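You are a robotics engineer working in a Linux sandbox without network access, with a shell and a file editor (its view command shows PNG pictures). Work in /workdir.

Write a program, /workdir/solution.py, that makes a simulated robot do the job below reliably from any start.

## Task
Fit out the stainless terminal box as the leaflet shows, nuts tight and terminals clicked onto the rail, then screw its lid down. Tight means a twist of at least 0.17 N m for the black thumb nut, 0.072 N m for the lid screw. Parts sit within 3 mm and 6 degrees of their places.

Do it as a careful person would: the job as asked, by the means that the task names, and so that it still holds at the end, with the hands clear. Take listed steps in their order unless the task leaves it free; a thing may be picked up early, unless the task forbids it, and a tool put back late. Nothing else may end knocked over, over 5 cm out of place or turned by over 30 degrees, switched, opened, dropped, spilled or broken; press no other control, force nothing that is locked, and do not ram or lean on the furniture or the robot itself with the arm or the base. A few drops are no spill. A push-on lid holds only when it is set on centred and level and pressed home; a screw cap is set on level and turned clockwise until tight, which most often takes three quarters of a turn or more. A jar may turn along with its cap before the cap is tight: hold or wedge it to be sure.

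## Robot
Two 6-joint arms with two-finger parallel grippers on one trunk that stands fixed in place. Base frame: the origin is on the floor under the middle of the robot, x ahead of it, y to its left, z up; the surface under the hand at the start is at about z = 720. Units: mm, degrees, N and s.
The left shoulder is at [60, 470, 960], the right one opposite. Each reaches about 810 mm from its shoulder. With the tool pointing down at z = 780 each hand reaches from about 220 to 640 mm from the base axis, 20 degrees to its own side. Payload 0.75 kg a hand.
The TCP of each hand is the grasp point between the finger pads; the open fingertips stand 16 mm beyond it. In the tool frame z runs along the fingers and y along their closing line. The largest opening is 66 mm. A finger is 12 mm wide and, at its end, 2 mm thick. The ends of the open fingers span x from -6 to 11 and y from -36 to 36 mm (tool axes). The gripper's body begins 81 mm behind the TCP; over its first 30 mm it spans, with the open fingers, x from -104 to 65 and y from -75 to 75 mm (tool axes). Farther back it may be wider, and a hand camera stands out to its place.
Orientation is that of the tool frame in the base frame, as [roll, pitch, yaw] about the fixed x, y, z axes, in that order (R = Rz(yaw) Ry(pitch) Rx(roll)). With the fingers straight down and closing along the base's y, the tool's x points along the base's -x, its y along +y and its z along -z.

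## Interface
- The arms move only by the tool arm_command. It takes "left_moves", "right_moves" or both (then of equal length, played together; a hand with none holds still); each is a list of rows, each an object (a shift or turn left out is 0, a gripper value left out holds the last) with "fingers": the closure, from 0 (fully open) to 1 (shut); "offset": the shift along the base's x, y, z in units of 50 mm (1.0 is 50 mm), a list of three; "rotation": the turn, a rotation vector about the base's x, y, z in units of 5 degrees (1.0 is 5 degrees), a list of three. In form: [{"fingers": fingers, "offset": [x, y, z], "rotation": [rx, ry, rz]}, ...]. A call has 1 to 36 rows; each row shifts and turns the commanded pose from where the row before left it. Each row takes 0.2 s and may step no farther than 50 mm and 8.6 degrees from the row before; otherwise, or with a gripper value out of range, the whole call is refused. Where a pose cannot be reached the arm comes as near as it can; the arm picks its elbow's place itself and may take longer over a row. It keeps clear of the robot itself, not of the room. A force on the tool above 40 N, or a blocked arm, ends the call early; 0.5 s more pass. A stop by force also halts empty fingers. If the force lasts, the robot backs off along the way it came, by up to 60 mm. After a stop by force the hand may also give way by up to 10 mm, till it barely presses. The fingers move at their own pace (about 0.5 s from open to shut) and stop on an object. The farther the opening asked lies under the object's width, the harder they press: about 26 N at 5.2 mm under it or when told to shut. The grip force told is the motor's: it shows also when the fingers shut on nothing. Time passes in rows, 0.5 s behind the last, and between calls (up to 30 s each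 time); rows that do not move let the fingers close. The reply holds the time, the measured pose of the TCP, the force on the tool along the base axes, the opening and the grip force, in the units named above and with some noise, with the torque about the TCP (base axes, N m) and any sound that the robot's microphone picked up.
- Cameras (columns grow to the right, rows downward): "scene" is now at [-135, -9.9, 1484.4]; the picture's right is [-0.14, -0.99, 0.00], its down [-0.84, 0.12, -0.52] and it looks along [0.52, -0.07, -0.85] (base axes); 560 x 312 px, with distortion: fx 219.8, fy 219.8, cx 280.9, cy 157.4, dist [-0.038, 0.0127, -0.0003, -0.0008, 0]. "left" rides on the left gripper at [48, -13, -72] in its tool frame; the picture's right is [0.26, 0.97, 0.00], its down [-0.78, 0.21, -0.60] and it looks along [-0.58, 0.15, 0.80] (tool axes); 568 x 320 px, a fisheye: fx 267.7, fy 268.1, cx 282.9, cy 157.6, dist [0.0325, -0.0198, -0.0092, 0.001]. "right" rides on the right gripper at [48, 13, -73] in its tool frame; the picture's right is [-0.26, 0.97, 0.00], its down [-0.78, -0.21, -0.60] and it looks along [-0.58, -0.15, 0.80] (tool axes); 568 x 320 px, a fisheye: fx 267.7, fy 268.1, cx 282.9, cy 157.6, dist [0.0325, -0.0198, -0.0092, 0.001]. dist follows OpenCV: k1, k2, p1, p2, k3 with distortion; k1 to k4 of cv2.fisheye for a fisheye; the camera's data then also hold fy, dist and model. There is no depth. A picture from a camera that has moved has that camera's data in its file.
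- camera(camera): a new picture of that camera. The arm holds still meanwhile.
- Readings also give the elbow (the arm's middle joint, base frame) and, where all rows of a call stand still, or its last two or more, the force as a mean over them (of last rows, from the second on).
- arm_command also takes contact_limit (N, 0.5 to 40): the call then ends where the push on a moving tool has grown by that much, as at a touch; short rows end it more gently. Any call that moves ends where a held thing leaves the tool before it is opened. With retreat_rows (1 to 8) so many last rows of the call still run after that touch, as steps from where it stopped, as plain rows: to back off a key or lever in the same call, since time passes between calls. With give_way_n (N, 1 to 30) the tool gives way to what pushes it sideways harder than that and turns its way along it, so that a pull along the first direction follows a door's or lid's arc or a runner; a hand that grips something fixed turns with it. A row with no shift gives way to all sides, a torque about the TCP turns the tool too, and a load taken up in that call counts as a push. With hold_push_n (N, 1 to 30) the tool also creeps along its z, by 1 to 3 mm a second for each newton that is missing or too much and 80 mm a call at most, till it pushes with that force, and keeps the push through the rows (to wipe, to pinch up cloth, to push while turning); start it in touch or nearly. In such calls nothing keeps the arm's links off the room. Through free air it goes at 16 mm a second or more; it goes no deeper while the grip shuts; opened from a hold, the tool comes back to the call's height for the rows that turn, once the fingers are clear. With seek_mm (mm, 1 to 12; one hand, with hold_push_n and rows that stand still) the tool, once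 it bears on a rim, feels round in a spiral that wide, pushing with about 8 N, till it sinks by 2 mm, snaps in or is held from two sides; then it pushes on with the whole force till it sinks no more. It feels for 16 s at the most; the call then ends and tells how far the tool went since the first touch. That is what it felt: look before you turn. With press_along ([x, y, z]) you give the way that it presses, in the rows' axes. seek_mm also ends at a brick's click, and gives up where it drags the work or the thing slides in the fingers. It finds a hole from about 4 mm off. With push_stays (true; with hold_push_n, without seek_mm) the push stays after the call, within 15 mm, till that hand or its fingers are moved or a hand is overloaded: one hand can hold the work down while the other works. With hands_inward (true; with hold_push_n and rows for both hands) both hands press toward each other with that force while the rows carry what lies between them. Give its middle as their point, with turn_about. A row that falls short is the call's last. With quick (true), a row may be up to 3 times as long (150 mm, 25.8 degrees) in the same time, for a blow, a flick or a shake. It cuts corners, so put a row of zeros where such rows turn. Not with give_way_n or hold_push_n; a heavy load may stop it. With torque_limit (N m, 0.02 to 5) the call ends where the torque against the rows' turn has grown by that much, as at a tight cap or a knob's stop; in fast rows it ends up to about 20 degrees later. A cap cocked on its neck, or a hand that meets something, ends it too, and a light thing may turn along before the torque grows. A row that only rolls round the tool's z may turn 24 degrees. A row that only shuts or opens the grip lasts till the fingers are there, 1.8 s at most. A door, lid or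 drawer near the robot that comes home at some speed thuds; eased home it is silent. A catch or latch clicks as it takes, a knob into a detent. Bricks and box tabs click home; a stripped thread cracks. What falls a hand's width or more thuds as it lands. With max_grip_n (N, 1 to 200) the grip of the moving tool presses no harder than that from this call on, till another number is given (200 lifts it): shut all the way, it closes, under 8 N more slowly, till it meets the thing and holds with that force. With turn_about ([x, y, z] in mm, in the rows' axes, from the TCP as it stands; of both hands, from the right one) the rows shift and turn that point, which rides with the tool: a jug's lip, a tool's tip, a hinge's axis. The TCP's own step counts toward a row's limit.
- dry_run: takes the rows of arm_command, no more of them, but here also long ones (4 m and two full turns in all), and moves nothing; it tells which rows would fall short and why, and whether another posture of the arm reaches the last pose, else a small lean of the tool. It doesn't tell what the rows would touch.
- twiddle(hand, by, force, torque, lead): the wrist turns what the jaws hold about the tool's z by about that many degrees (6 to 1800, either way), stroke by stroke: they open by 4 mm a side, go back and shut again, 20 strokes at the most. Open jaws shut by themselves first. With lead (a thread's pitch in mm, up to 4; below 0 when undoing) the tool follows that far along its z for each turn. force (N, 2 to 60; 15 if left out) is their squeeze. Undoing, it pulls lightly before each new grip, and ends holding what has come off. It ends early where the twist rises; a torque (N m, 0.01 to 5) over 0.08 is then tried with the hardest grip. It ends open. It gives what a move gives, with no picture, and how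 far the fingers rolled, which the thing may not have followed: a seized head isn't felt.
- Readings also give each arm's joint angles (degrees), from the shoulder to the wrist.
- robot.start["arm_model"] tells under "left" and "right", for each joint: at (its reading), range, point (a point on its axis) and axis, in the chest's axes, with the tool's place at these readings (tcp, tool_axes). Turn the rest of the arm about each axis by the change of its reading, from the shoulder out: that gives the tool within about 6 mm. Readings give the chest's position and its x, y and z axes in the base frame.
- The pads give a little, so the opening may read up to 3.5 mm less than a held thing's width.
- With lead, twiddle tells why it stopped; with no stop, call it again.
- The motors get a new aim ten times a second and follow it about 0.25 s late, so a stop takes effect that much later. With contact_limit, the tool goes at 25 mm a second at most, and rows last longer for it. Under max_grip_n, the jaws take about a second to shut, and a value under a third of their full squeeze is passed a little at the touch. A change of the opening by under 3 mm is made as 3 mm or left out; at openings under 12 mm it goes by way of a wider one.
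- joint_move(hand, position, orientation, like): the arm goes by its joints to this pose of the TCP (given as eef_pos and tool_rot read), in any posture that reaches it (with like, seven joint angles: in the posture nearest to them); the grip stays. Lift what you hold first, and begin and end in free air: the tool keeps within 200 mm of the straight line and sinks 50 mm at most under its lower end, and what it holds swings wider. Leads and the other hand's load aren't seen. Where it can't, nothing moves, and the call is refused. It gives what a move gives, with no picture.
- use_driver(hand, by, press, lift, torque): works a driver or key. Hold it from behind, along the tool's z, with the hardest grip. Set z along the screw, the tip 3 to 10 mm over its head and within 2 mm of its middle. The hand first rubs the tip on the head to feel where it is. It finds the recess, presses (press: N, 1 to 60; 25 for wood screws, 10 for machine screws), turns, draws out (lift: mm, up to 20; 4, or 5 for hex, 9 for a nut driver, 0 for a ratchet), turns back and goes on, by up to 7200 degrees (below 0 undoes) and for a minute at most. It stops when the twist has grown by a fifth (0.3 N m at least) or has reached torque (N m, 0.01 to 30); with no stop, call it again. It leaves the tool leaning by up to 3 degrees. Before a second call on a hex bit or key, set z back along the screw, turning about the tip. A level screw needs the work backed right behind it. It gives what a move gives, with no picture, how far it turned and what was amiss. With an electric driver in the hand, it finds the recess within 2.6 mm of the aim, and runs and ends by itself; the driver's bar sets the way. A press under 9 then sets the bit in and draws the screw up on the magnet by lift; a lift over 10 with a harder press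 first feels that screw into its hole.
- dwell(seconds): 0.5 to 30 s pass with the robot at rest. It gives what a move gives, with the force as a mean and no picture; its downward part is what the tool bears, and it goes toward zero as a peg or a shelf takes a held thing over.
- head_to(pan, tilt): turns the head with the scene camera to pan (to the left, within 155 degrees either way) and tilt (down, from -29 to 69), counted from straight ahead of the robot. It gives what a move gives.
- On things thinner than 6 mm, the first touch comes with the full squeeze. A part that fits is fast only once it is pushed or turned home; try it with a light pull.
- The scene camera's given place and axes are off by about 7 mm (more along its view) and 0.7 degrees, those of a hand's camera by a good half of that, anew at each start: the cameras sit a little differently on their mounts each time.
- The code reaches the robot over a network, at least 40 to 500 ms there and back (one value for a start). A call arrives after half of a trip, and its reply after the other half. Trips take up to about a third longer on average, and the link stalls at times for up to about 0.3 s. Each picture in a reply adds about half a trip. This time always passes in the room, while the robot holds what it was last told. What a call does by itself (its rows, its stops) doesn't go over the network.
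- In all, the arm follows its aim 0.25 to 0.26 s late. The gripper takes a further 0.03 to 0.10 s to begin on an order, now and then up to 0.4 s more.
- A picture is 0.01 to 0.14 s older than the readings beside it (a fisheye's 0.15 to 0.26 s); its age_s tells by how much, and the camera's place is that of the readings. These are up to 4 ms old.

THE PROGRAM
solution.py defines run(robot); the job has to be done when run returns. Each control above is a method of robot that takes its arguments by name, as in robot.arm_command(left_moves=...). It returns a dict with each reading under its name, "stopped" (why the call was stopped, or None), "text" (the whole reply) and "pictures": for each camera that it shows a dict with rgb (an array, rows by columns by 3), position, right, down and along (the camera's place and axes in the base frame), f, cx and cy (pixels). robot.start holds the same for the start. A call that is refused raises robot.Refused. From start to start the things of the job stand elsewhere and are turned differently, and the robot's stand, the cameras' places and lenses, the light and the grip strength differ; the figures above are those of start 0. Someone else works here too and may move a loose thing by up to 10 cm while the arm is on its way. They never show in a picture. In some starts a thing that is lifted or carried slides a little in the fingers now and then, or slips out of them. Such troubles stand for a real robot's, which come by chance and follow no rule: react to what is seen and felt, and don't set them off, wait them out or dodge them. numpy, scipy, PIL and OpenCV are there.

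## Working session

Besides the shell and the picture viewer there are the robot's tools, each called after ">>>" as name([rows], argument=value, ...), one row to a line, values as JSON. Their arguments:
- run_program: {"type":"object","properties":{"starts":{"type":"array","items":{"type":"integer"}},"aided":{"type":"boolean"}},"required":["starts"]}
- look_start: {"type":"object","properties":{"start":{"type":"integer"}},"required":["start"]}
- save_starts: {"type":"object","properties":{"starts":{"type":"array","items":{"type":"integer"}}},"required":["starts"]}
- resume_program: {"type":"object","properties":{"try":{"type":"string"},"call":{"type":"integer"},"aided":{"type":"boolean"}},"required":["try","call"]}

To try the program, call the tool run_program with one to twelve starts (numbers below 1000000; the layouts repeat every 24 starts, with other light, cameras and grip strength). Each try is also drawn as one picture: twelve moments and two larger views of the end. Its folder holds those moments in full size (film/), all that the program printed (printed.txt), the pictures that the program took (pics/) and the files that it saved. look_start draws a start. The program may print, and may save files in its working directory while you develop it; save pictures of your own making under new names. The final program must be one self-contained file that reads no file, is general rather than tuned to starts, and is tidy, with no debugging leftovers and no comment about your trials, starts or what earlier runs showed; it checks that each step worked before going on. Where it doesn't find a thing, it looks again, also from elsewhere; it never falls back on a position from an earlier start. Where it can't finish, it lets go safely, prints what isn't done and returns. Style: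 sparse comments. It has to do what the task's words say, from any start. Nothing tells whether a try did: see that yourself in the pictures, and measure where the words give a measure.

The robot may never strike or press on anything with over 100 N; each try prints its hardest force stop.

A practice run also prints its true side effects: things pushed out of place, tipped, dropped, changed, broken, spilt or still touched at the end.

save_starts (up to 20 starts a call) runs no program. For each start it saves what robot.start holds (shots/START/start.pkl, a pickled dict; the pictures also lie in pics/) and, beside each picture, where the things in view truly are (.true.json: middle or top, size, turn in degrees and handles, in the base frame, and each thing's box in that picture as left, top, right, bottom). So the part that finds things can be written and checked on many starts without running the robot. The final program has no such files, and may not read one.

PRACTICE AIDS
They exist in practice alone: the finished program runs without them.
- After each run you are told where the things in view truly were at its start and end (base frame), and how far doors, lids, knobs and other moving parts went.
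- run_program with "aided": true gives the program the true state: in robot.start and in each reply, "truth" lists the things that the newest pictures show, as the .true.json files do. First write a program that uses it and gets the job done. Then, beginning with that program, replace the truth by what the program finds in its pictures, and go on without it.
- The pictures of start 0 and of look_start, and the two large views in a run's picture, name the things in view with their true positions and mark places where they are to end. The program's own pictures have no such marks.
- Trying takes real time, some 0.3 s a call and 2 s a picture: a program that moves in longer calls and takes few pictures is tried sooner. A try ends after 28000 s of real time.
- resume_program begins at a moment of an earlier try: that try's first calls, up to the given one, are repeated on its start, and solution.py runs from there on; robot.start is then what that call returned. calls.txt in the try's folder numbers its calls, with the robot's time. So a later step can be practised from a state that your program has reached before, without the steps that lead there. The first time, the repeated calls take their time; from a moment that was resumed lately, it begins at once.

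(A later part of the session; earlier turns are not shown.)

>>> run_program(starts=[97,113,120,121,122,123,124,126,127,128,130,132], aided=true)

```text
start 97: the program ran to its end; ended at 788 s after 295 calls; force stops 0; side effects: rail nut is still touched; picture: runs/024_start97/film.png
truly, at the start (base frame, mm): mounting plate middle [406.0, 303.0, 730.0], turned 36.0 degrees; terminal rail middle [285.0, 67.0, 737.0], turned -78.0 degrees; cable entry middle [597.0, -536.0, 737.0], turned -126.0 degrees; cable entry middle [472.0, -371.0, 737.0], turned 47.0 degrees; stainless lid middle [635.0, 275.0, 738.0], turned 78.0 degrees; black thumb nut middle [316.0, -240.0, 734.0], turned -135.0 degrees; black thumb nut middle [355.0, -139.0, 734.0], turned 68.0 degrees; green terminal middle [483.0, -568.0, 726.0], turned -73.0 degrees; grey terminal middle [310.0, -369.0, 726.0], turned 21.0 degrees; grey terminal middle [279.0, -445.0, 726.0], turned -130.0 degrees; grey terminal middle [386.0, -360.0, 726.0], turned -166.0 degrees; blue terminal middle [262.0, -135.0, 726.0], turned -48.0 degrees; blue terminal middle [331.0, -598.0, 726.0], turned 27.0 degrees; fuse terminal middle [464.0, -287.0, 726.0], turned -163.0 degrees; green terminal middle [255.0, -279.0, 726.0], turned -167.0 degrees; end stop middle [710.0, -394.0, 726.0], turned -116.0 degrees
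truly, at the end (base frame, mm): mounting plate middle [464.0, -100.0, 739.0], turned -90.0 degrees; terminal rail middle [464.0, -101.0, 749.0], turned -90.0 degrees; cable entry middle [597.0, -536.0, 737.0], turned -126.0 degrees; cable entry middle [472.0, -371.0, 737.0], turned 47.0 degrees; stainless lid middle [635.0, 275.0, 738.0], turned 78.0 degrees; black thumb nut middle [464.0, -24.0, 748.0], turned 44.0 degrees; black thumb nut middle [464.0, -178.0, 751.0], turned -87.0 degrees; green terminal middle [483.0, -568.0, 726.0], turned -73.0 degrees; grey terminal middle [310.0, -369.0, 726.0], turned 21.0 degrees; grey terminal middle [279.0, -445.0, 726.0], turned -130.0 degrees; grey terminal middle [386.0, -360.0, 726.0], turned -166.0 degrees; blue terminal middle [262.0, -135.0, 726.0], turned -48.0 degrees; blue terminal middle [331.0, -598.0, 726.0], turned 27.0 degrees; fuse terminal middle [464.0, -287.0, 726.0], turned -163.0 degrees; green terminal middle [255.0, -279.0, 726.0], turned -167.0 degrees; end stop middle [710.0, -394.0, 726.0], turned -116.0 degrees
ENDED: SystemExit('time limit')
calls 295 pics 38 robot 787s real 1133s cpu 81s

start 113: the program ran to its end; ended at 721 s after 307 calls; force stops 0; side effects: rail nut is still touched; picture: runs/024_start113/film.png
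truly, at the start (base frame, mm): mounting plate middle [268.0, 255.0, 730.0], turned -91.0 degrees; terminal rail middle [199.0, -31.0, 737.0], turned -84.0 degrees; cable entry middle [559.0, -200.0, 737.0], turned 70.0 degrees; cable entry middle [273.0, -55.0, 737.0], turned -16.0 degrees; stainless lid middle [488.0, 415.0, 738.0], turned -76.0 degrees; black thumb nut middle [558.0, -35.0, 734.0], turned 53.0 degrees; black thumb nut middle [212.0, 116.0, 734.0], turned 95.0 degrees; green terminal middle [376.0, -297.0, 726.0], turned 48.0 degrees; grey terminal middle [379.0, -439.0, 726.0], turned 81.0 degrees; grey terminal middle [269.0, -314.0, 726.0], turned -90.0 degrees; grey terminal middle [431.0, -171.0, 726.0], turned -26.0 degrees; blue terminal middle [267.0, -244.0, 726.0], turned 177.0 degrees; blue terminal middle [664.0, -270.0, 726.0], turned -69.0 degrees; fuse terminal middle [596.0, -362.0, 726.0], turned -81.0 degrees; green terminal middle [334.0, -181.0, 726.0], turned 2.0 degrees; end stop middle [424.0, -504.0, 726.0], turned 84.0 degrees
truly, at the end (base frame, mm): mounting plate middle [415.0, 0.0, 739.0], turned -90.0 degrees; terminal rail middle [415.0, -1.0, 749.0], turned -90.0 degrees; cable entry middle [559.0, -200.0, 737.0], turned 70.0 degrees; cable entry middle [273.0, -55.0, 737.0], turned -16.0 degrees; stainless lid middle [488.0, 415.0, 738.0], turned -76.0 degrees; black thumb nut middle [415.0, -78.0, 753.0], turned 60.0 degrees; black thumb nut middle [415.0, 76.0, 748.0], turned 165.0 degrees; green terminal middle [376.0, -297.0, 726.0], turned 48.0 degrees; grey terminal middle [379.0, -439.0, 726.0], turned 81.0 degrees; grey terminal middle [269.0, -314.0, 726.0], turned -90.0 degrees; grey terminal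 middle [431.0, -171.0, 726.0], turned -26.0 degrees; blue terminal middle [267.0, -244.0, 726.0], turned 177.0 degrees; blue terminal middle [664.0, -270.0, 726.0], turned -69.0 degrees; fuse terminal middle [596.0, -362.0, 726.0], turned -81.0 degrees; green terminal middle [334.0, -181.0, 726.0], turned 2.0 degrees; end stop middle [424.0, -504.0, 726.0], turned 84.0 degrees
ENDED: SystemExit('time limit')
calls 307 pics 38 robot 721s real 1139s cpu 98s

start 120: the program ran to its end; ended at 693 s after 195 calls; force stops 0; side effects: none; picture: runs/024_start120/film.png
truly, at the start (base frame, mm): mounting plate middle [332.0, 290.0, 730.0], turned -96.0 degrees; terminal rail middle [292.0, -21.0, 737.0], turned -120.0 degrees; cable entry middle [613.0, 12.0, 737.0], turned 84.0 degrees; cable entry middle [597.0, -160.0, 737.0], turned -101.0 degrees; stainless lid middle [546.0, 254.0, 738.0], turned -92.0 degrees; black thumb nut middle [231.0, -281.0, 734.0], turned 161.0 degrees; black thumb nut middle [469.0, -269.0, 734.0], turned -42.0 degrees; green terminal middle [439.0, -349.0, 726.0], turned 27.0 degrees; grey terminal middle [281.0, -165.0, 726.0], turned 86.0 degrees; grey terminal middle [299.0, -256.0, 726.0], turned -145.0 degrees; grey terminal middle [212.0, -548.0, 726.0], turned -169.0 degrees; blue terminal middle [380.0, -258.0, 726.0], turned 166.0 degrees; blue terminal middle [325.0, -349.0, 726.0], turned -151.0 degrees; fuse terminal middle [488.0, -517.0, 726.0], turned -72.0 degrees; green terminal middle [343.0, -435.0, 726.0], turned 135.0 degrees; end stop middle [283.0, -523.0, 726.0], turned 142.0 degrees
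truly, at the end (base frame, mm): mounting plate middle [332.0, 290.0, 730.0], turned -96.0 degrees; terminal rail middle [429.0, 145.0, 776.0], turned -102.0 degrees; cable entry middle [613.0, 12.0, 737.0], turned 84.0 degrees; cable entry middle [597.0, -160.0, 737.0], turned -101.0 degrees; stainless lid middle [546.0, 254.0, 738.0], turned -92.0 degrees; black thumb nut middle [231.0, -281.0, 734.0], turned 161.0 degrees; black thumb nut middle [469.0, -269.0, 734.0], turned -42.0 degrees; green terminal middle [439.0, -349.0, 726.0], turned 27.0 degrees; grey terminal middle [281.0, -165.0, 726.0], turned 86.0 degrees; grey terminal middle [299.0, -256.0, 726.0], turned -145.0 degrees; grey terminal middle [212.0, -548.0, 726.0], turned -169.0 degrees; blue terminal middle [380.0, -258.0, 726.0], turned 166.0 degrees; blue terminal middle [325.0, -349.0, 726.0], turned -151.0 degrees; fuse terminal middle [488.0, -517.0, 726.0], turned -72.0 degrees; green terminal middle [343.0, -435.0, 726.0], turned 135.0 degrees; end stop middle [283.0, -523.0, 726.0], turned 142.0 degrees
ENDED: SystemExit('time limit')
calls 195 pics 77 robot 693s real 1133s cpu 201s

start 121: the program ran to its end; ended at 749 s after 267 calls; force stops 0; side effects: none; picture: runs/024_start121/film.png
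truly, at the start (base frame, mm): mounting plate middle [406.0, 303.0, 730.0], turned 36.0 degrees; terminal rail middle [285.0, 67.0, 737.0], turned -78.0 degrees; cable entry middle [597.0, -536.0, 737.0], turned -126.0 degrees; cable entry middle [472.0, -371.0, 737.0], turned 47.0 degrees; stainless lid middle [635.0, 275.0, 738.0], turned 78.0 degrees; black thumb nut middle [316.0, -240.0, 734.0], turned -135.0 degrees; black thumb nut middle [355.0, -139.0, 734.0], turned 68.0 degrees; green terminal middle [483.0, -568.0, 726.0], turned -73.0 degrees; grey terminal middle [310.0, -369.0, 726.0], turned 21.0 degrees; grey terminal middle [279.0, -445.0, 726.0], turned -130.0 degrees; grey terminal middle [386.0, -360.0, 726.0], turned -166.0 degrees; blue terminal middle [262.0, -135.0, 726.0], turned -48.0 degrees; blue terminal middle [331.0, -598.0, 726.0], turned 27.0 degrees; fuse terminal middle [464.0, -287.0, 726.0], turned -163.0 degrees; green terminal middle [255.0, -279.0, 726.0], turned -167.0 degrees; end stop middle [710.0, -394.0, 726.0], turned -116.0 degrees
truly, at the end (base frame, mm): mounting plate middle [406.0, 303.0, 730.0], turned 36.0 degrees; terminal rail middle [285.0, 67.0, 737.0], turned -78.0 degrees; cable entry middle [597.0, -536.0, 737.0], turned -126.0 degrees; cable entry middle [224.0, -12.0, 732.0], turned -170.0 degrees; stainless lid middle [635.0, 275.0, 738.0], turned 78.0 degrees; black thumb nut middle [310.0, -200.0, 734.0], turned 95.0 degrees; black thumb nut middle [355.0, -139.0, 734.0], turned 68.0 degrees; green terminal middle [483.0, -568.0, 726.0], turned -73.0 degrees; grey terminal middle [310.0, -369.0, 726.0], turned 21.0 degrees; grey terminal middle [279.0, -445.0, 726.0], turned -130.0 degrees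; grey terminal middle [386.0, -360.0, 726.0], turned -166.0 degrees; blue terminal middle [262.0, -135.0, 726.0], turned -48.0 degrees; blue terminal middle [331.0, -598.0, 726.0], turned 27.0 degrees; fuse terminal middle [464.0, -287.0, 726.0], turned -163.0 degrees; green terminal middle [255.0, -279.0, 726.0], turned -167.0 degrees; end stop middle [710.0, -394.0, 726.0], turned -116.0 degrees
ENDED: SystemExit('time limit')
calls 267 pics 95 robot 749s real 1132s cpu 171s

start 122: the program ran to its end; ended at 655 s after 193 calls; force stops 0; side effects: none; picture: runs/024_start122/film.png
truly, at the start (base frame, mm): mounting plate middle [290.0, 179.0, 730.0], turned -92.0 degrees; terminal rail middle [304.0, -32.0, 737.0], turned -92.0 degrees; cable entry middle [599.0, -470.0, 737.0], turned 5.0 degrees; cable entry middle [287.0, -244.0, 737.0], turned 171.0 degrees; stainless lid middle [571.0, 264.0, 738.0], turned 160.0 degrees; black thumb nut middle [275.0, -296.0, 734.0], turned -85.0 degrees; black thumb nut middle [240.0, -568.0, 734.0], turned 50.0 degrees; green terminal middle [373.0, -559.0, 726.0], turned 146.0 degrees; grey terminal middle [573.0, -295.0, 726.0], turned -40.0 degrees; grey terminal middle [357.0, -293.0, 726.0], turned 4.0 degrees; grey terminal middle [624.0, -370.0, 726.0], turned -41.0 degrees; blue terminal middle [284.0, -378.0, 726.0], turned -106.0 degrees; blue terminal middle [366.0, -375.0, 726.0], turned 81.0 degrees; fuse terminal middle [561.0, -533.0, 726.0], turned 124.0 degrees; green terminal middle [283.0, -507.0, 726.0], turned 169.0 degrees; end stop middle [220.0, -235.0, 726.0], turned -42.0 degrees
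truly, at the end (base frame, mm): mounting plate middle [290.0, 179.0, 730.0], turned -92.0 degrees; terminal rail middle [304.0, -32.0, 737.0], turned -92.0 degrees; cable entry middle [189.0, -65.0, 732.0], turned 77.0 degrees; cable entry middle [241.0, -71.0, 737.0], turned -2.0 degrees; stainless lid middle [571.0, 264.0, 738.0], turned 160.0 degrees; black thumb nut middle [275.0, -296.0, 734.0], turned -85.0 degrees; black thumb nut middle [240.0, -568.0, 734.0], turned 50.0 degrees; green terminal middle [373.0, -559.0, 726.0], turned 146.0 degrees; grey terminal middle [573.0, -295.0, 726.0], turned -40.0 degrees; grey terminal middle [357.0, -293.0, 726.0], turned 4.0 degrees; grey terminal middle [624.0, -370.0, 726.0], turned -41.0 degrees; blue terminal middle [284.0, -378.0, 726.0], turned -106.0 degrees; blue terminal middle [275.0, -42.0, 736.0], turned 178.0 degrees; green terminal middle [283.0, -507.0, 726.0], turned 169.0 degrees; end stop middle [220.0, -235.0, 726.0], turned -42.0 degrees; stainless case middle [415.0, -100.0, 757.0], turned -90.0 degrees
the blue terminal cannot be brought to its place
the blue terminal cannot be brought to its place
ENDED: SystemExit('time limit')
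calls 193 pics 69 robot 655s real 1131s cpu 207s

start 123: the program ran to its end; ended at 695 s after 264 calls; force stops 0; side effects: none; picture: runs/024_start123/film.png
truly, at the start (base frame, mm): mounting plate middle [331.0, 423.0, 730.0], turned -75.0 degrees; terminal rail middle [276.0, 200.0, 737.0], turned -112.0 degrees; cable entry middle [283.0, 23.0, 737.0], turned 86.0 degrees; cable entry middle [247.0, -92.0, 737.0], turned -9.0 degrees; stainless lid middle [529.0, 371.0, 738.0], turned -84.0 degrees; black thumb nut middle [358.0, -75.0, 734.0], turned -103.0 degrees; black thumb nut middle [354.0, -193.0, 734.0], turned -152.0 degrees; green terminal middle [625.0, -268.0, 726.0], turned -31.0 degrees; grey terminal middle [472.0, -266.0, 726.0], turned 119.0 degrees; grey terminal middle [392.0, -258.0, 726.0], turned -72.0 degrees; grey terminal middle [621.0, -137.0, 726.0], turned 115.0 degrees; blue terminal middle [345.0, 3.0, 726.0], turned 163.0 degrees; blue terminal middle [466.0, -149.0, 726.0], turned -80.0 degrees; green terminal middle [529.0, -297.0, 736.0], turned -163.0 degrees; end stop middle [265.0, -227.0, 726.0], turned -108.0 degrees; lid screw middle [306.0, -109.0, 723.0], turned 111.0 degrees
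truly, at the end (base frame, mm): mounting plate middle [331.0, 423.0, 730.0], turned -75.0 degrees; terminal rail middle [276.0, 200.0, 737.0], turned -112.0 degrees; cable entry middle [261.0, 40.0, 737.0], turned -60.0 degrees; cable entry middle [247.0, -92.0, 737.0], turned -9.0 degrees; stainless lid middle [529.0, 371.0, 738.0], turned -84.0 degrees; black thumb nut middle [372.0, -113.0, 734.0], turned -177.0 degrees; black thumb nut middle [303.0, -236.0, 735.0], turned 105.0 degrees; green terminal middle [625.0, -268.0, 726.0], turned -31.0 degrees; grey terminal middle [472.0, -266.0, 726.0], turned 119.0 degrees; grey terminal middle [290.0, -39.0, 736.0], turned 91.0 degrees; grey terminal middle [621.0, -137.0, 726.0], turned 115.0 degrees; blue terminal middle [345.0, 3.0, 726.0], turned 163.0 degrees; blue terminal middle [466.0, -149.0, 726.0], turned -80.0 degrees; green terminal middle [529.0, -297.0, 736.0], turned -163.0 degrees; end stop middle [264.0, -227.0, 726.0], turned -106.0 degrees; lid screw middle [306.0, -109.0, 723.0], turned 111.0 degrees
ENDED: SystemExit('time limit')
calls 264 pics 78 robot 695s real 1132s cpu 171s

start 124: the program ran to its end; ended at 674 s after 204 calls; force stops 0; side effects: none; picture: runs/024_start124/film.png
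truly, at the start (base frame, mm): mounting plate middle [286.0, 254.0, 730.0], turned -101.0 degrees; terminal rail middle [284.0, 43.0, 737.0], turned 116.0 degrees; cable entry middle [395.0, -266.0, 737.0], turned -155.0 degrees; cable entry middle [503.0, -260.0, 737.0], turned 33.0 degrees; stainless lid middle [552.0, 427.0, 738.0], turned 168.0 degrees; black thumb nut middle [241.0, -102.0, 734.0], turned 12.0 degrees; black thumb nut middle [412.0, 232.0, 734.0], turned 113.0 degrees; green terminal middle [504.0, -435.0, 726.0], turned 141.0 degrees; grey terminal middle [254.0, -351.0, 726.0], turned 22.0 degrees; grey terminal middle [242.0, -192.0, 726.0], turned 146.0 degrees; grey terminal middle [630.0, -246.0, 726.0], turned 39.0 degrees; blue terminal middle [414.0, -183.0, 726.0], turned 47.0 degrees; blue terminal middle [691.0, -348.0, 726.0], turned -98.0 degrees; fuse terminal middle [319.0, -157.0, 726.0], turned 74.0 degrees; green terminal middle [411.0, -469.0, 726.0], turned -11.0 degrees; end stop middle [311.0, -95.0, 726.0], turned -114.0 degrees
truly, at the end (base frame, mm): mounting plate middle [286.0, 254.0, 730.0], turned -101.0 degrees; terminal rail middle [428.0, 290.0, 737.0], turned 120.0 degrees; cable entry middle [395.0, -266.0, 737.0], turned -155.0 degrees; cable entry middle [503.0, -260.0, 737.0], turned 33.0 degrees; stainless lid middle [552.0, 427.0, 738.0], turned 168.0 degrees; black thumb nut middle [241.0, -102.0, 734.0], turned 12.0 degrees; black thumb nut middle [412.0, 232.0, 734.0], turned 113.0 degrees; green terminal middle [504.0, -435.0, 726.0], turned 141.0 degrees; grey terminal middle [254.0, -351.0, 726.0], turned 22.0 degrees; grey terminal middle [242.0, -192.0, 726.0], turned 146.0 degrees;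 grey terminal middle [630.0, -246.0, 726.0], turned 39.0 degrees; blue terminal middle [414.0, -183.0, 726.0], turned 47.0 degrees; blue terminal middle [691.0, -348.0, 726.0], turned -98.0 degrees; fuse terminal middle [319.0, -157.0, 726.0], turned 74.0 degrees; green terminal middle [411.0, -469.0, 726.0], turned -11.0 degrees; end stop middle [311.0, -95.0, 726.0], turned -114.0 degrees
the fingers missed the rail
the fingers missed the rail
the fingers missed the rail
ENDED: SystemExit('time limit')
calls 204 pics 76 robot 674s real 1134s cpu 219s

start 126: the program ran to its end; ended at 762 s after 265 calls; force stops 0; side effects: cable entry on the floor; picture: runs/024_start126/film.png
truly, at the start (base frame, mm): mounting plate middle [298.0, 338.0, 730.0], turned -76.0 degrees; terminal rail middle [244.0, 96.0, 737.0], turned -85.0 degrees; cable entry middle [528.0, -357.0, 737.0], turned 81.0 degrees; cable entry middle [338.0, -76.0, 737.0], turned 106.0 degrees; stainless lid middle [499.0, 373.0, 738.0], turned 102.0 degrees; black thumb nut middle [232.0, -248.0, 734.0], turned 99.0 degrees; black thumb nut middle [336.0, 57.0, 734.0], turned -121.0 degrees; green terminal middle [330.0, -19.0, 726.0], turned 88.0 degrees; grey terminal middle [381.0, -251.0, 726.0], turned 74.0 degrees; grey terminal middle [609.0, -134.0, 726.0], turned 161.0 degrees; grey terminal middle [238.0, -53.0, 726.0], turned -151.0 degrees; blue terminal middle [471.0, -137.0, 726.0], turned 131.0 degrees; blue terminal middle [380.0, -346.0, 726.0], turned 132.0 degrees; fuse terminal middle [437.0, -439.0, 726.0], turned -163.0 degrees; green terminal middle [268.0, -415.0, 726.0], turned 103.0 degrees; end stop middle [371.0, -162.0, 726.0], turned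 -118.0 degrees
truly, at the end (base frame, mm): mounting plate middle [298.0, 338.0, 730.0], turned -76.0 degrees; terminal rail middle [244.0, 96.0, 737.0], turned -85.0 degrees; stainless lid middle [499.0, 373.0, 738.0], turned 102.0 degrees; black thumb nut middle [232.0, -248.0, 734.0], turned 99.0 degrees; black thumb nut middle [336.0, 57.0, 734.0], turned -121.0 degrees; green terminal middle [330.0, -19.0, 726.0], turned 88.0 degrees; grey terminal middle [381.0, -251.0, 726.0], turned 74.0 degrees; grey terminal middle [609.0, -134.0, 726.0], turned 161.0 degrees; grey terminal middle [238.0, -53.0, 726.0], turned -151.0 degrees; blue terminal middle [312.0, -394.0, 726.0], turned 31.0 degrees; blue terminal middle [321.0, 130.0, 736.0], turned -120.0 degrees; fuse terminal middle [437.0, -439.0, 726.0], turned -163.0 degrees; green terminal middle [269.0, -416.0, 726.0], turned 102.0 degrees; end stop middle [371.0, -162.0, 726.0], turned -118.0 degrees; lid screw middle [626.0, 67.0, 723.0], turned 86.0 degrees; lid screw middle [600.0, -209.0, 723.0], turned -134.0 degrees
ENDED: SystemExit('time limit')
calls 265 pics 83 robot 762s real 1131s cpu 158s

start 127: the program ran to its end; ended at 731 s after 237 calls; force stops 0; side effects: term grey is still touched; picture: runs/024_start127/film.png
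truly, at the start (base frame, mm): mounting plate middle [305.0, 346.0, 730.0], turned -85.0 degrees; terminal rail middle [292.0, 102.0, 737.0], turned -86.0 degrees; cable entry middle [392.0, -132.0, 737.0], turned 109.0 degrees; cable entry middle [321.0, -187.0, 737.0], turned -94.0 degrees; stainless lid middle [496.0, 368.0, 738.0], turned -72.0 degrees; black thumb nut middle [332.0, -115.0, 734.0], turned 53.0 degrees; black thumb nut middle [355.0, 160.0, 734.0], turned 146.0 degrees; green terminal middle [709.0, -310.0, 726.0], turned 172.0 degrees; grey terminal middle [353.0, -249.0, 726.0], turned -88.0 degrees; grey terminal middle [253.0, -55.0, 726.0], turned -36.0 degrees; grey terminal middle [426.0, -439.0, 726.0], turned 75.0 degrees; blue terminal middle [595.0, -35.0, 726.0], turned -133.0 degrees; blue terminal middle [291.0, -355.0, 726.0], turned 30.0 degrees; fuse terminal middle [223.0, -141.0, 726.0], turned 10.0 degrees; green terminal middle [368.0, -326.0, 726.0], turned 120.0 degrees; end stop middle [601.0, 99.0, 726.0], turned 24.0 degrees
truly, at the end (base frame, mm): mounting plate middle [305.0, 346.0, 730.0], turned -85.0 degrees; terminal rail middle [292.0, 102.0, 737.0], turned -86.0 degrees; cable entry middle [392.0, -132.0, 737.0], turned 109.0 degrees; cable entry middle [321.0, -187.0, 737.0], turned -94.0 degrees; stainless lid middle [496.0, 368.0, 738.0], turned -72.0 degrees; black thumb nut middle [332.0, -115.0, 734.0], turned 53.0 degrees; black thumb nut middle [355.0, 160.0, 734.0], turned 146.0 degrees; green terminal middle [709.0, -310.0, 726.0], turned 172.0 degrees; grey terminal middle [479.0, 55.0, 729.0], turned -31.0 degrees; grey terminal middle [259.0, -259.0, 754.0], turned 3.0 degrees; grey terminal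 middle [426.0, -439.0, 726.0], turned 75.0 degrees; blue terminal middle [291.0, -355.0, 726.0], turned 30.0 degrees; fuse terminal middle [223.0, -141.0, 726.0], turned 10.0 degrees; green terminal middle [368.0, -326.0, 726.0], turned 120.0 degrees; end stop middle [601.0, 99.0, 726.0], turned 24.0 degrees; lid screw middle [456.0, -255.0, 723.0], turned -13.0 degrees
stopped in row 29 (left hand): the held thing left the tool; the commanded pose is now the measured one
ENDED: SystemExit('time limit')
calls 237 pics 80 robot 730s real 1131s cpu 176s

start 128: the program ran to its end; ended at 764 s after 199 calls; force stops 0; side effects: none; picture: runs/024_start128/film.png
truly, at the start (base frame, mm): mounting plate middle [321.0, 251.0, 730.0], turned 117.0 degrees; terminal rail middle [293.0, 32.0, 737.0], turned 52.0 degrees; cable entry middle [583.0, -91.0, 737.0], turned -104.0 degrees; cable entry middle [253.0, -437.0, 737.0], turned -98.0 degrees; stainless lid middle [532.0, 227.0, 738.0], turned -103.0 degrees; black thumb nut middle [291.0, -135.0, 734.0], turned -82.0 degrees; black thumb nut middle [282.0, -198.0, 734.0], turned -88.0 degrees; green terminal middle [371.0, -353.0, 726.0], turned 152.0 degrees; grey terminal middle [336.0, -573.0, 726.0], turned 148.0 degrees; grey terminal middle [473.0, -332.0, 726.0], turned -25.0 degrees; grey terminal middle [321.0, -459.0, 726.0], turned -50.0 degrees; blue terminal middle [479.0, -243.0, 726.0], turned -17.0 degrees; blue terminal middle [255.0, -549.0, 726.0], turned 132.0 degrees; fuse terminal middle [275.0, -306.0, 726.0], turned 51.0 degrees; green terminal middle [475.0, -507.0, 726.0], turned 149.0 degrees; end stop middle [362.0, -208.0, 726.0], turned -102.0 degrees
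truly, at the end (base frame, mm): mounting plate middle [321.0, 251.0, 730.0], turned 117.0 degrees; terminal rail middle [447.0, 137.0, 783.0], turned -93.0 degrees; cable entry middle [583.0, -91.0, 737.0], turned -104.0 degrees; cable entry middle [253.0, -437.0, 737.0], turned -98.0 degrees; stainless lid middle [532.0, 227.0, 738.0], turned -103.0 degrees; black thumb nut middle [291.0, -135.0, 734.0], turned -82.0 degrees; black thumb nut middle [282.0, -198.0, 734.0], turned -88.0 degrees; green terminal middle [371.0, -353.0, 726.0], turned 152.0 degrees; grey terminal middle [336.0, -573.0, 726.0], turned 148.0 degrees; grey terminal middle [473.0, -332.0, 726.0], turned -25.0 degrees; grey terminal middle [321.0, -459.0, 726.0], turned -50.0 degrees; blue terminal middle [479.0, -243.0, 726.0], turned -17.0 degrees; blue terminal middle [255.0, -549.0, 726.0], turned 132.0 degrees; fuse terminal middle [275.0, -306.0, 726.0], turned 51.0 degrees; green terminal middle [475.0, -507.0, 726.0], turned 149.0 degrees; end stop middle [362.0, -208.0, 726.0], turned -102.0 degrees
ENDED: SystemExit('time limit')
calls 199 pics 78 robot 764s real 1131s cpu 191s

start 130: the program ran to its end; ended at 720 s after 271 calls; force stops 0; side effects: none; picture: runs/024_start130/film.png
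truly, at the start (base frame, mm): mounting plate middle [365.0, 317.0, 730.0], turned -61.0 degrees; terminal rail middle [314.0, 101.0, 737.0], turned -113.0 degrees; cable entry middle [239.0, -308.0, 737.0], turned -66.0 degrees; cable entry middle [621.0, -209.0, 737.0], turned -49.0 degrees; stainless lid middle [620.0, 422.0, 738.0], turned -163.0 degrees; black thumb nut middle [243.0, -186.0, 734.0], turned 4.0 degrees; black thumb nut middle [331.0, -33.0, 734.0], turned -80.0 degrees; green terminal middle [336.0, -401.0, 726.0], turned -119.0 degrees; grey terminal middle [456.0, -457.0, 726.0], turned 128.0 degrees; grey terminal middle [543.0, -341.0, 726.0], turned 89.0 degrees; grey terminal middle [303.0, -294.0, 726.0], turned -103.0 degrees; blue terminal middle [379.0, -263.0, 726.0], turned 112.0 degrees; blue terminal middle [365.0, -121.0, 726.0], turned 174.0 degrees; fuse terminal middle [301.0, -220.0, 726.0], turned 50.0 degrees; green terminal middle [372.0, -336.0, 726.0], turned 103.0 degrees; end stop middle [596.0, -25.0, 726.0], turned 146.0 degrees
truly, at the end (base frame, mm): mounting plate middle [365.0, 317.0, 730.0], turned -61.0 degrees; terminal rail middle [314.0, 101.0, 737.0], turned -113.0 degrees; cable entry middle [396.0, -127.0, 740.0], turned -126.0 degrees; cable entry middle [621.0, -209.0, 737.0], turned -49.0 degrees; stainless lid middle [620.0, 422.0, 738.0], turned -163.0 degrees; black thumb nut middle [243.0, -186.0, 734.0], turned 4.0 degrees; black thumb nut middle [331.0, -33.0, 734.0], turned -80.0 degrees; green terminal middle [336.0, -401.0, 726.0], turned -119.0 degrees; grey terminal middle [456.0, -457.0, 726.0], turned 128.0 degrees; grey terminal middle [543.0, -341.0, 726.0], turned 89.0 degrees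; grey terminal middle [303.0, -294.0, 726.0], turned -103.0 degrees; blue terminal middle [460.0, -168.0, 736.0], turned 149.0 degrees; blue terminal middle [365.0, -120.0, 726.0], turned 180.0 degrees; fuse terminal middle [301.0, -220.0, 726.0], turned 50.0 degrees; green terminal middle [372.0, -336.0, 726.0], turned 103.0 degrees; end stop middle [596.0, -25.0, 726.0], turned 146.0 degrees
ENDED: SystemExit('time limit')
calls 271 pics 82 robot 720s real 1134s cpu 173s

start 132: the program ran to its end; ended at 681 s after 201 calls; force stops 0; side effects: none; picture: runs/024_start132/film.png
truly, at the start (base frame, mm): mounting plate middle [329.0, 343.0, 730.0], turned -98.0 degrees; terminal rail middle [321.0, 117.0, 737.0], turned 77.0 degrees; cable entry middle [612.0, -222.0, 737.0], turned 154.0 degrees; cable entry middle [246.0, -25.0, 737.0], turned -157.0 degrees; stainless lid middle [545.0, 442.0, 738.0], turned 109.0 degrees; black thumb nut middle [282.0, -212.0, 734.0], turned -123.0 degrees; black thumb nut middle [565.0, -281.0, 734.0], turned -29.0 degrees; green terminal middle [330.0, -279.0, 726.0], turned 92.0 degrees; grey terminal middle [253.0, -422.0, 726.0], turned 165.0 degrees; grey terminal middle [604.0, -73.0, 726.0], turned 160.0 degrees; grey terminal middle [687.0, -253.0, 726.0], turned 107.0 degrees; blue terminal middle [314.0, -21.0, 726.0], turned -37.0 degrees; blue terminal middle [462.0, -199.0, 726.0], turned 37.0 degrees; fuse terminal middle [492.0, -459.0, 726.0], turned 44.0 degrees; green terminal middle [381.0, -147.0, 726.0], turned 111.0 degrees; end stop middle [588.0, -156.0, 726.0], turned -157.0 degrees
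truly, at the end (base frame, mm): mounting plate middle [329.0, 343.0, 730.0], turned -98.0 degrees; terminal rail middle [453.0, 234.0, 779.0], turned 103.0 degrees; cable entry middle [612.0, -222.0, 737.0], turned 154.0 degrees; cable entry middle [246.0, -25.0, 737.0], turned -157.0 degrees; stainless lid middle [545.0, 442.0, 738.0], turned 109.0 degrees; black thumb nut middle [282.0, -212.0, 734.0], turned -123.0 degrees; black thumb nut middle [565.0, -281.0, 734.0], turned -29.0 degrees; green terminal middle [330.0, -279.0, 726.0], turned 92.0 degrees; grey terminal middle [253.0, -422.0, 726.0], turned 165.0 degrees; grey terminal middle [604.0, -73.0, 726.0], turned 160.0 degrees; grey terminal middle [687.0, -253.0, 726.0], turned 107.0 degrees; blue terminal middle [314.0, -21.0, 726.0], turned -37.0 degrees; blue terminal middle [462.0, -199.0, 726.0], turned 37.0 degrees; fuse terminal middle [492.0, -459.0, 726.0], turned 44.0 degrees; green terminal middle [381.0, -147.0, 726.0], turned 111.0 degrees; end stop middle [588.0, -156.0, 726.0], turned -157.0 degrees
ENDED: SystemExit('time limit')
calls 201 pics 80 robot 681s real 1132s cpu 197s
```

```bash
cd /workdir; for s in 120 121 122 123 124 126 127 128 130 132; do echo "== $s"; grep "DROP\|REGAIN\|GOT\|RESULT\|TROUBLE\|PICK\| SET\|DRAG \|SWEEP" runs/024_start$s/log.txt | awk '/DROP/{f=1} f' | sed 's/ cost [0-9.]*//; s/ final False//; s/ square True//; s/cable entry/entry/; s/terminal/t/; s/thumb //; s/^[0-9]* //' | cut -c1-62 | tr '\n' '|' | cut -c1-1150; echo; done; for s in 97 113; do awk '/STEP tighten_/{printf "\n%s%s:",substr($4,9),$5} /TROUBLE/{printf "[%s]",substr($0,1,50)} /stroke lim/{c=($0~/True, True/?"T":$0~/True, False/?($5=="0.00"?".":"o"):"x"); printf "%s",c}' runs/024_start$s/log.txt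; echo; done
```

```text
== 120
205 DROP rail [427 137 831]|631 TROUBLE in locate : no rail is to be seen|631 REGAIN rail [0 0 17] up [0.0 0.0 1.0]|

== 121
199 DROP nut [447 112 846]|253 REGAIN nut [340 90 734] up [0.0 0.0 -1.0]|253  PICK nut [340 90 734] left lean 40 w 24|303  PICK nut [411 128 734] left lean 40 w 24|323  SET [386 119 732] lean -50|343  PICK nut [380 108 732] right lean 40 w 24|373  SET [244 -58 720] lean -50|386  PICK nut [244 -59 734] right lean -10 w 24 final True|409 GOT nut True|409  SET [305 -198 720] lean -10|421 RESULT True|421  PICK entry [468 -369 737] right lean 0 w 27 final True|446 DROP entry [316 -78 839]|

== 122
183 DROP entry [238 -3 858]|487 TROUBLE in locate : no entry is to be seen|487 REGAIN entry [285 -244 737] up [-0.0 0.0 1.0]|487  PICK entry [285 -244 737] right lean -0 w 27 final True|506 GOT entry True|506  SET [238 -68 720] lean 0|519 RESULT True|519  PICK blue t [364 -375 726] right lean -10 w 48 final True|556 DROP blue t [241 1 877]|561 REGAIN blue t [273 -40 737] up [0.0 0.0 -1.0]|592 TROUBLE in fetch : the blue t cannot be brought to its pla|605 REGAIN blue t [273 -41 736] up [-0.0 0.0 -1.0]|635 TROUBLE in fetch : the blue t cannot be brought to its pla|645 REGAIN blue t [275 -42 737] up [-0.0 -0.0 1.0]|645  PICK blue t [275 -42 737] right lean 0 w 48 final True|

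== 123
198 DROP grey t [292 -41 853]|226 REGAIN grey t [347 -74 726] up [-1.0 0.0 0.0]|226  PICK grey t [347 -74 726] right lean -10 w 28|251  SET [277 -154 726] lean -10|262  PICK grey t [292 -161 726] right lean 40 w 48|280  SET [279 -332 720] lean -50|308  PICK grey t [279 -331 737] right lean 20 w 48 final True|334 GOT grey t True|334  SET [293 -42 720] lean 20|350 RESULT True|350  PICK entry [287 20 737] right lean 0 w 27 final True|367 DROP entry [263 37 849]|376 REGAIN entry [341 106 734] up [-0.0 -1.0 0.0]|376  PICK entry [341 106 734] left lean -20 w 38|398  SET [281 37 733] lean -20|410  PICK entry [264 36 734] right lean -10 w 38|434  SET [276 -155 733] lean -10|450  PICK entry [291 -163 734] right lean 40 w 38|466  SET [279 -332 720] lean -50|484  PICK entry [278 -332 737] right lean 10 w 27 final True|506 GOT entry True|506  SET [264 37 720] lean 10|518 RESULT True|518  PICK nut [355 -198 734] right lean 0 w 24 final True|540 DROP nut [287 -325 859]|623 REGAIN nut [303 -239 732] up [-1.0 0.0 -0.0]|623  PICK nut [303 -239 732] right lean 10 w 24|667  PICK nut [303 -240 732] right lean -0 w 24|695  PICK nut [303 -240 732] right 

== 124
197 DROP rail [453 235 828]|424 REGAIN rail [459 230 737] up [0.0 -0.0 1.0]|424  PICK rail [459 230 737] left lean 0 w 35 final True|442 TROUBLE in pick : the fingers missed the rail|546 REGAIN rail [470 242 737] up [-0.0 0.0 1.0]|546  PICK rail [470 242 737] left lean 5 w 35 final True|563 TROUBLE in pick : the fingers missed the rail|635 REGAIN rail [464 237 737] up [-0.0 -0.0 1.0]|635  PICK rail [464 237 737] left lean -5 w 35 final True|654 TROUBLE in pick : the fingers missed the rail|

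== 126
211 DROP entry [267 -151 850]|242 REGAIN entry [265 -206 734] up [0.0 -1.0 0.0]|242  PICK entry [265 -206 734] right lean 10 w 38|257  SET [283 -223 733] lean 10|267  PICK entry [301 -222 734] right lean 40 w 38|281  SET [300 -224 720] lean -50|293  PICK entry [299 -224 737] right lean 0 w 27 final True|313 GOT entry True|313  SET [311 -103 720] lean 0|324 RESULT True|324  PICK blue t [472 -141 726] right lean 10 w 48 final True|347 DROP blue t [297 -209 869]|352 REGAIN blue t [380 -350 726] up [-1.0 0.0 0.0]|352  PICK blue t [380 -350 726] right lean -50 w 48|367  SET [369 -334 720] lean 40|380  PICK blue t [369 -334 737] right lean -30 w 48 final True|406 GOT blue t True|406  SET [321 126 720] lean -30|417 RESULT True|421  PICK entry [310 -103 737] right lean -0 w 27 final True|438 DROP entry [263 -162 848]|

== 127
220 DROP grey t [255 -257 866]|266 REGAIN grey t [334 -284 726] up [-1.0 -0.0 0.0]|266  PICK grey t [334 -284 726] right lean 10 w 28|279  SET [299 -486 726] lean 10|294  PICK grey t [299 -469 726] right lean 40 w 48|311  SET [247 10 720] lean -50|326  PICK grey t [246 12 737] left lean -20 w 48 final True|360 TROUBLE in go : stopped in row 29 (left hand): the held th|708 TROUBLE in locate : no grey t is to be seen|708 REGAIN grey t [251 -55 726] up [-1.0 -0.0 0.0]|708  PICK grey t [251 -55 726] right lean 20 w 48|727  SET [242 -259 726] lean 20|

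== 128
200 DROP rail [447 130 833]|610 TROUBLE in locate : no rail is to be seen|610 REGAIN rail [0 0 17] up [0.0 0.0 1.0]|

== 130
232 DROP entry [443 -175 858]|247 REGAIN entry [492 -200 739] up [1.0 -0.0 0.0]|247  PICK entry [492 -200 739] right lean 10 w 27|266  SET [462 -176 739] lean 10|279  PICK entry [446 -174 739] right lean 40 w 27|294  SET [285 -137 720] lean -50|308  PICK entry [284 -136 737] right lean 0 w 27 final True|330 GOT entry True|330  SET [344 22 720] lean 0|349 RESULT True|349  PICK blue t [375 -260 726] right lean 10 w 48 final True|370 DROP blue t [255 -75 864]|378 REGAIN blue t [302 -62 726] up [-1.0 -0.0 -0.0]|378  PICK blue t [302 -62 726] right lean -10 w 48|395  SET [271 -129 726] lean -10|407  PICK blue t [285 -136 726] right lean 40 w 48|424  SET [285 -137 720] lean -50|438  PICK blue t [285 -136 737] right lean -30 w 48 final True|456 GOT blue t True|456  SET [455 -166 720] lean -30|469 RESULT True|469  PICK entry [341 23 737] right lean 10 w 27 final True|494 DROP entry [255 -78 839]|

== 132
211 DROP rail [452 221 830]|574 TROUBLE in locate : no rail is to be seen|574 REGAIN rail [0 0 17] up [0.0 0.0 1.0]|


nut(-78,:.......................oooooooTTT
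nut(78,:.......

nut(-78,:.....................................oooooooooooTTT
nut(78,:.
```

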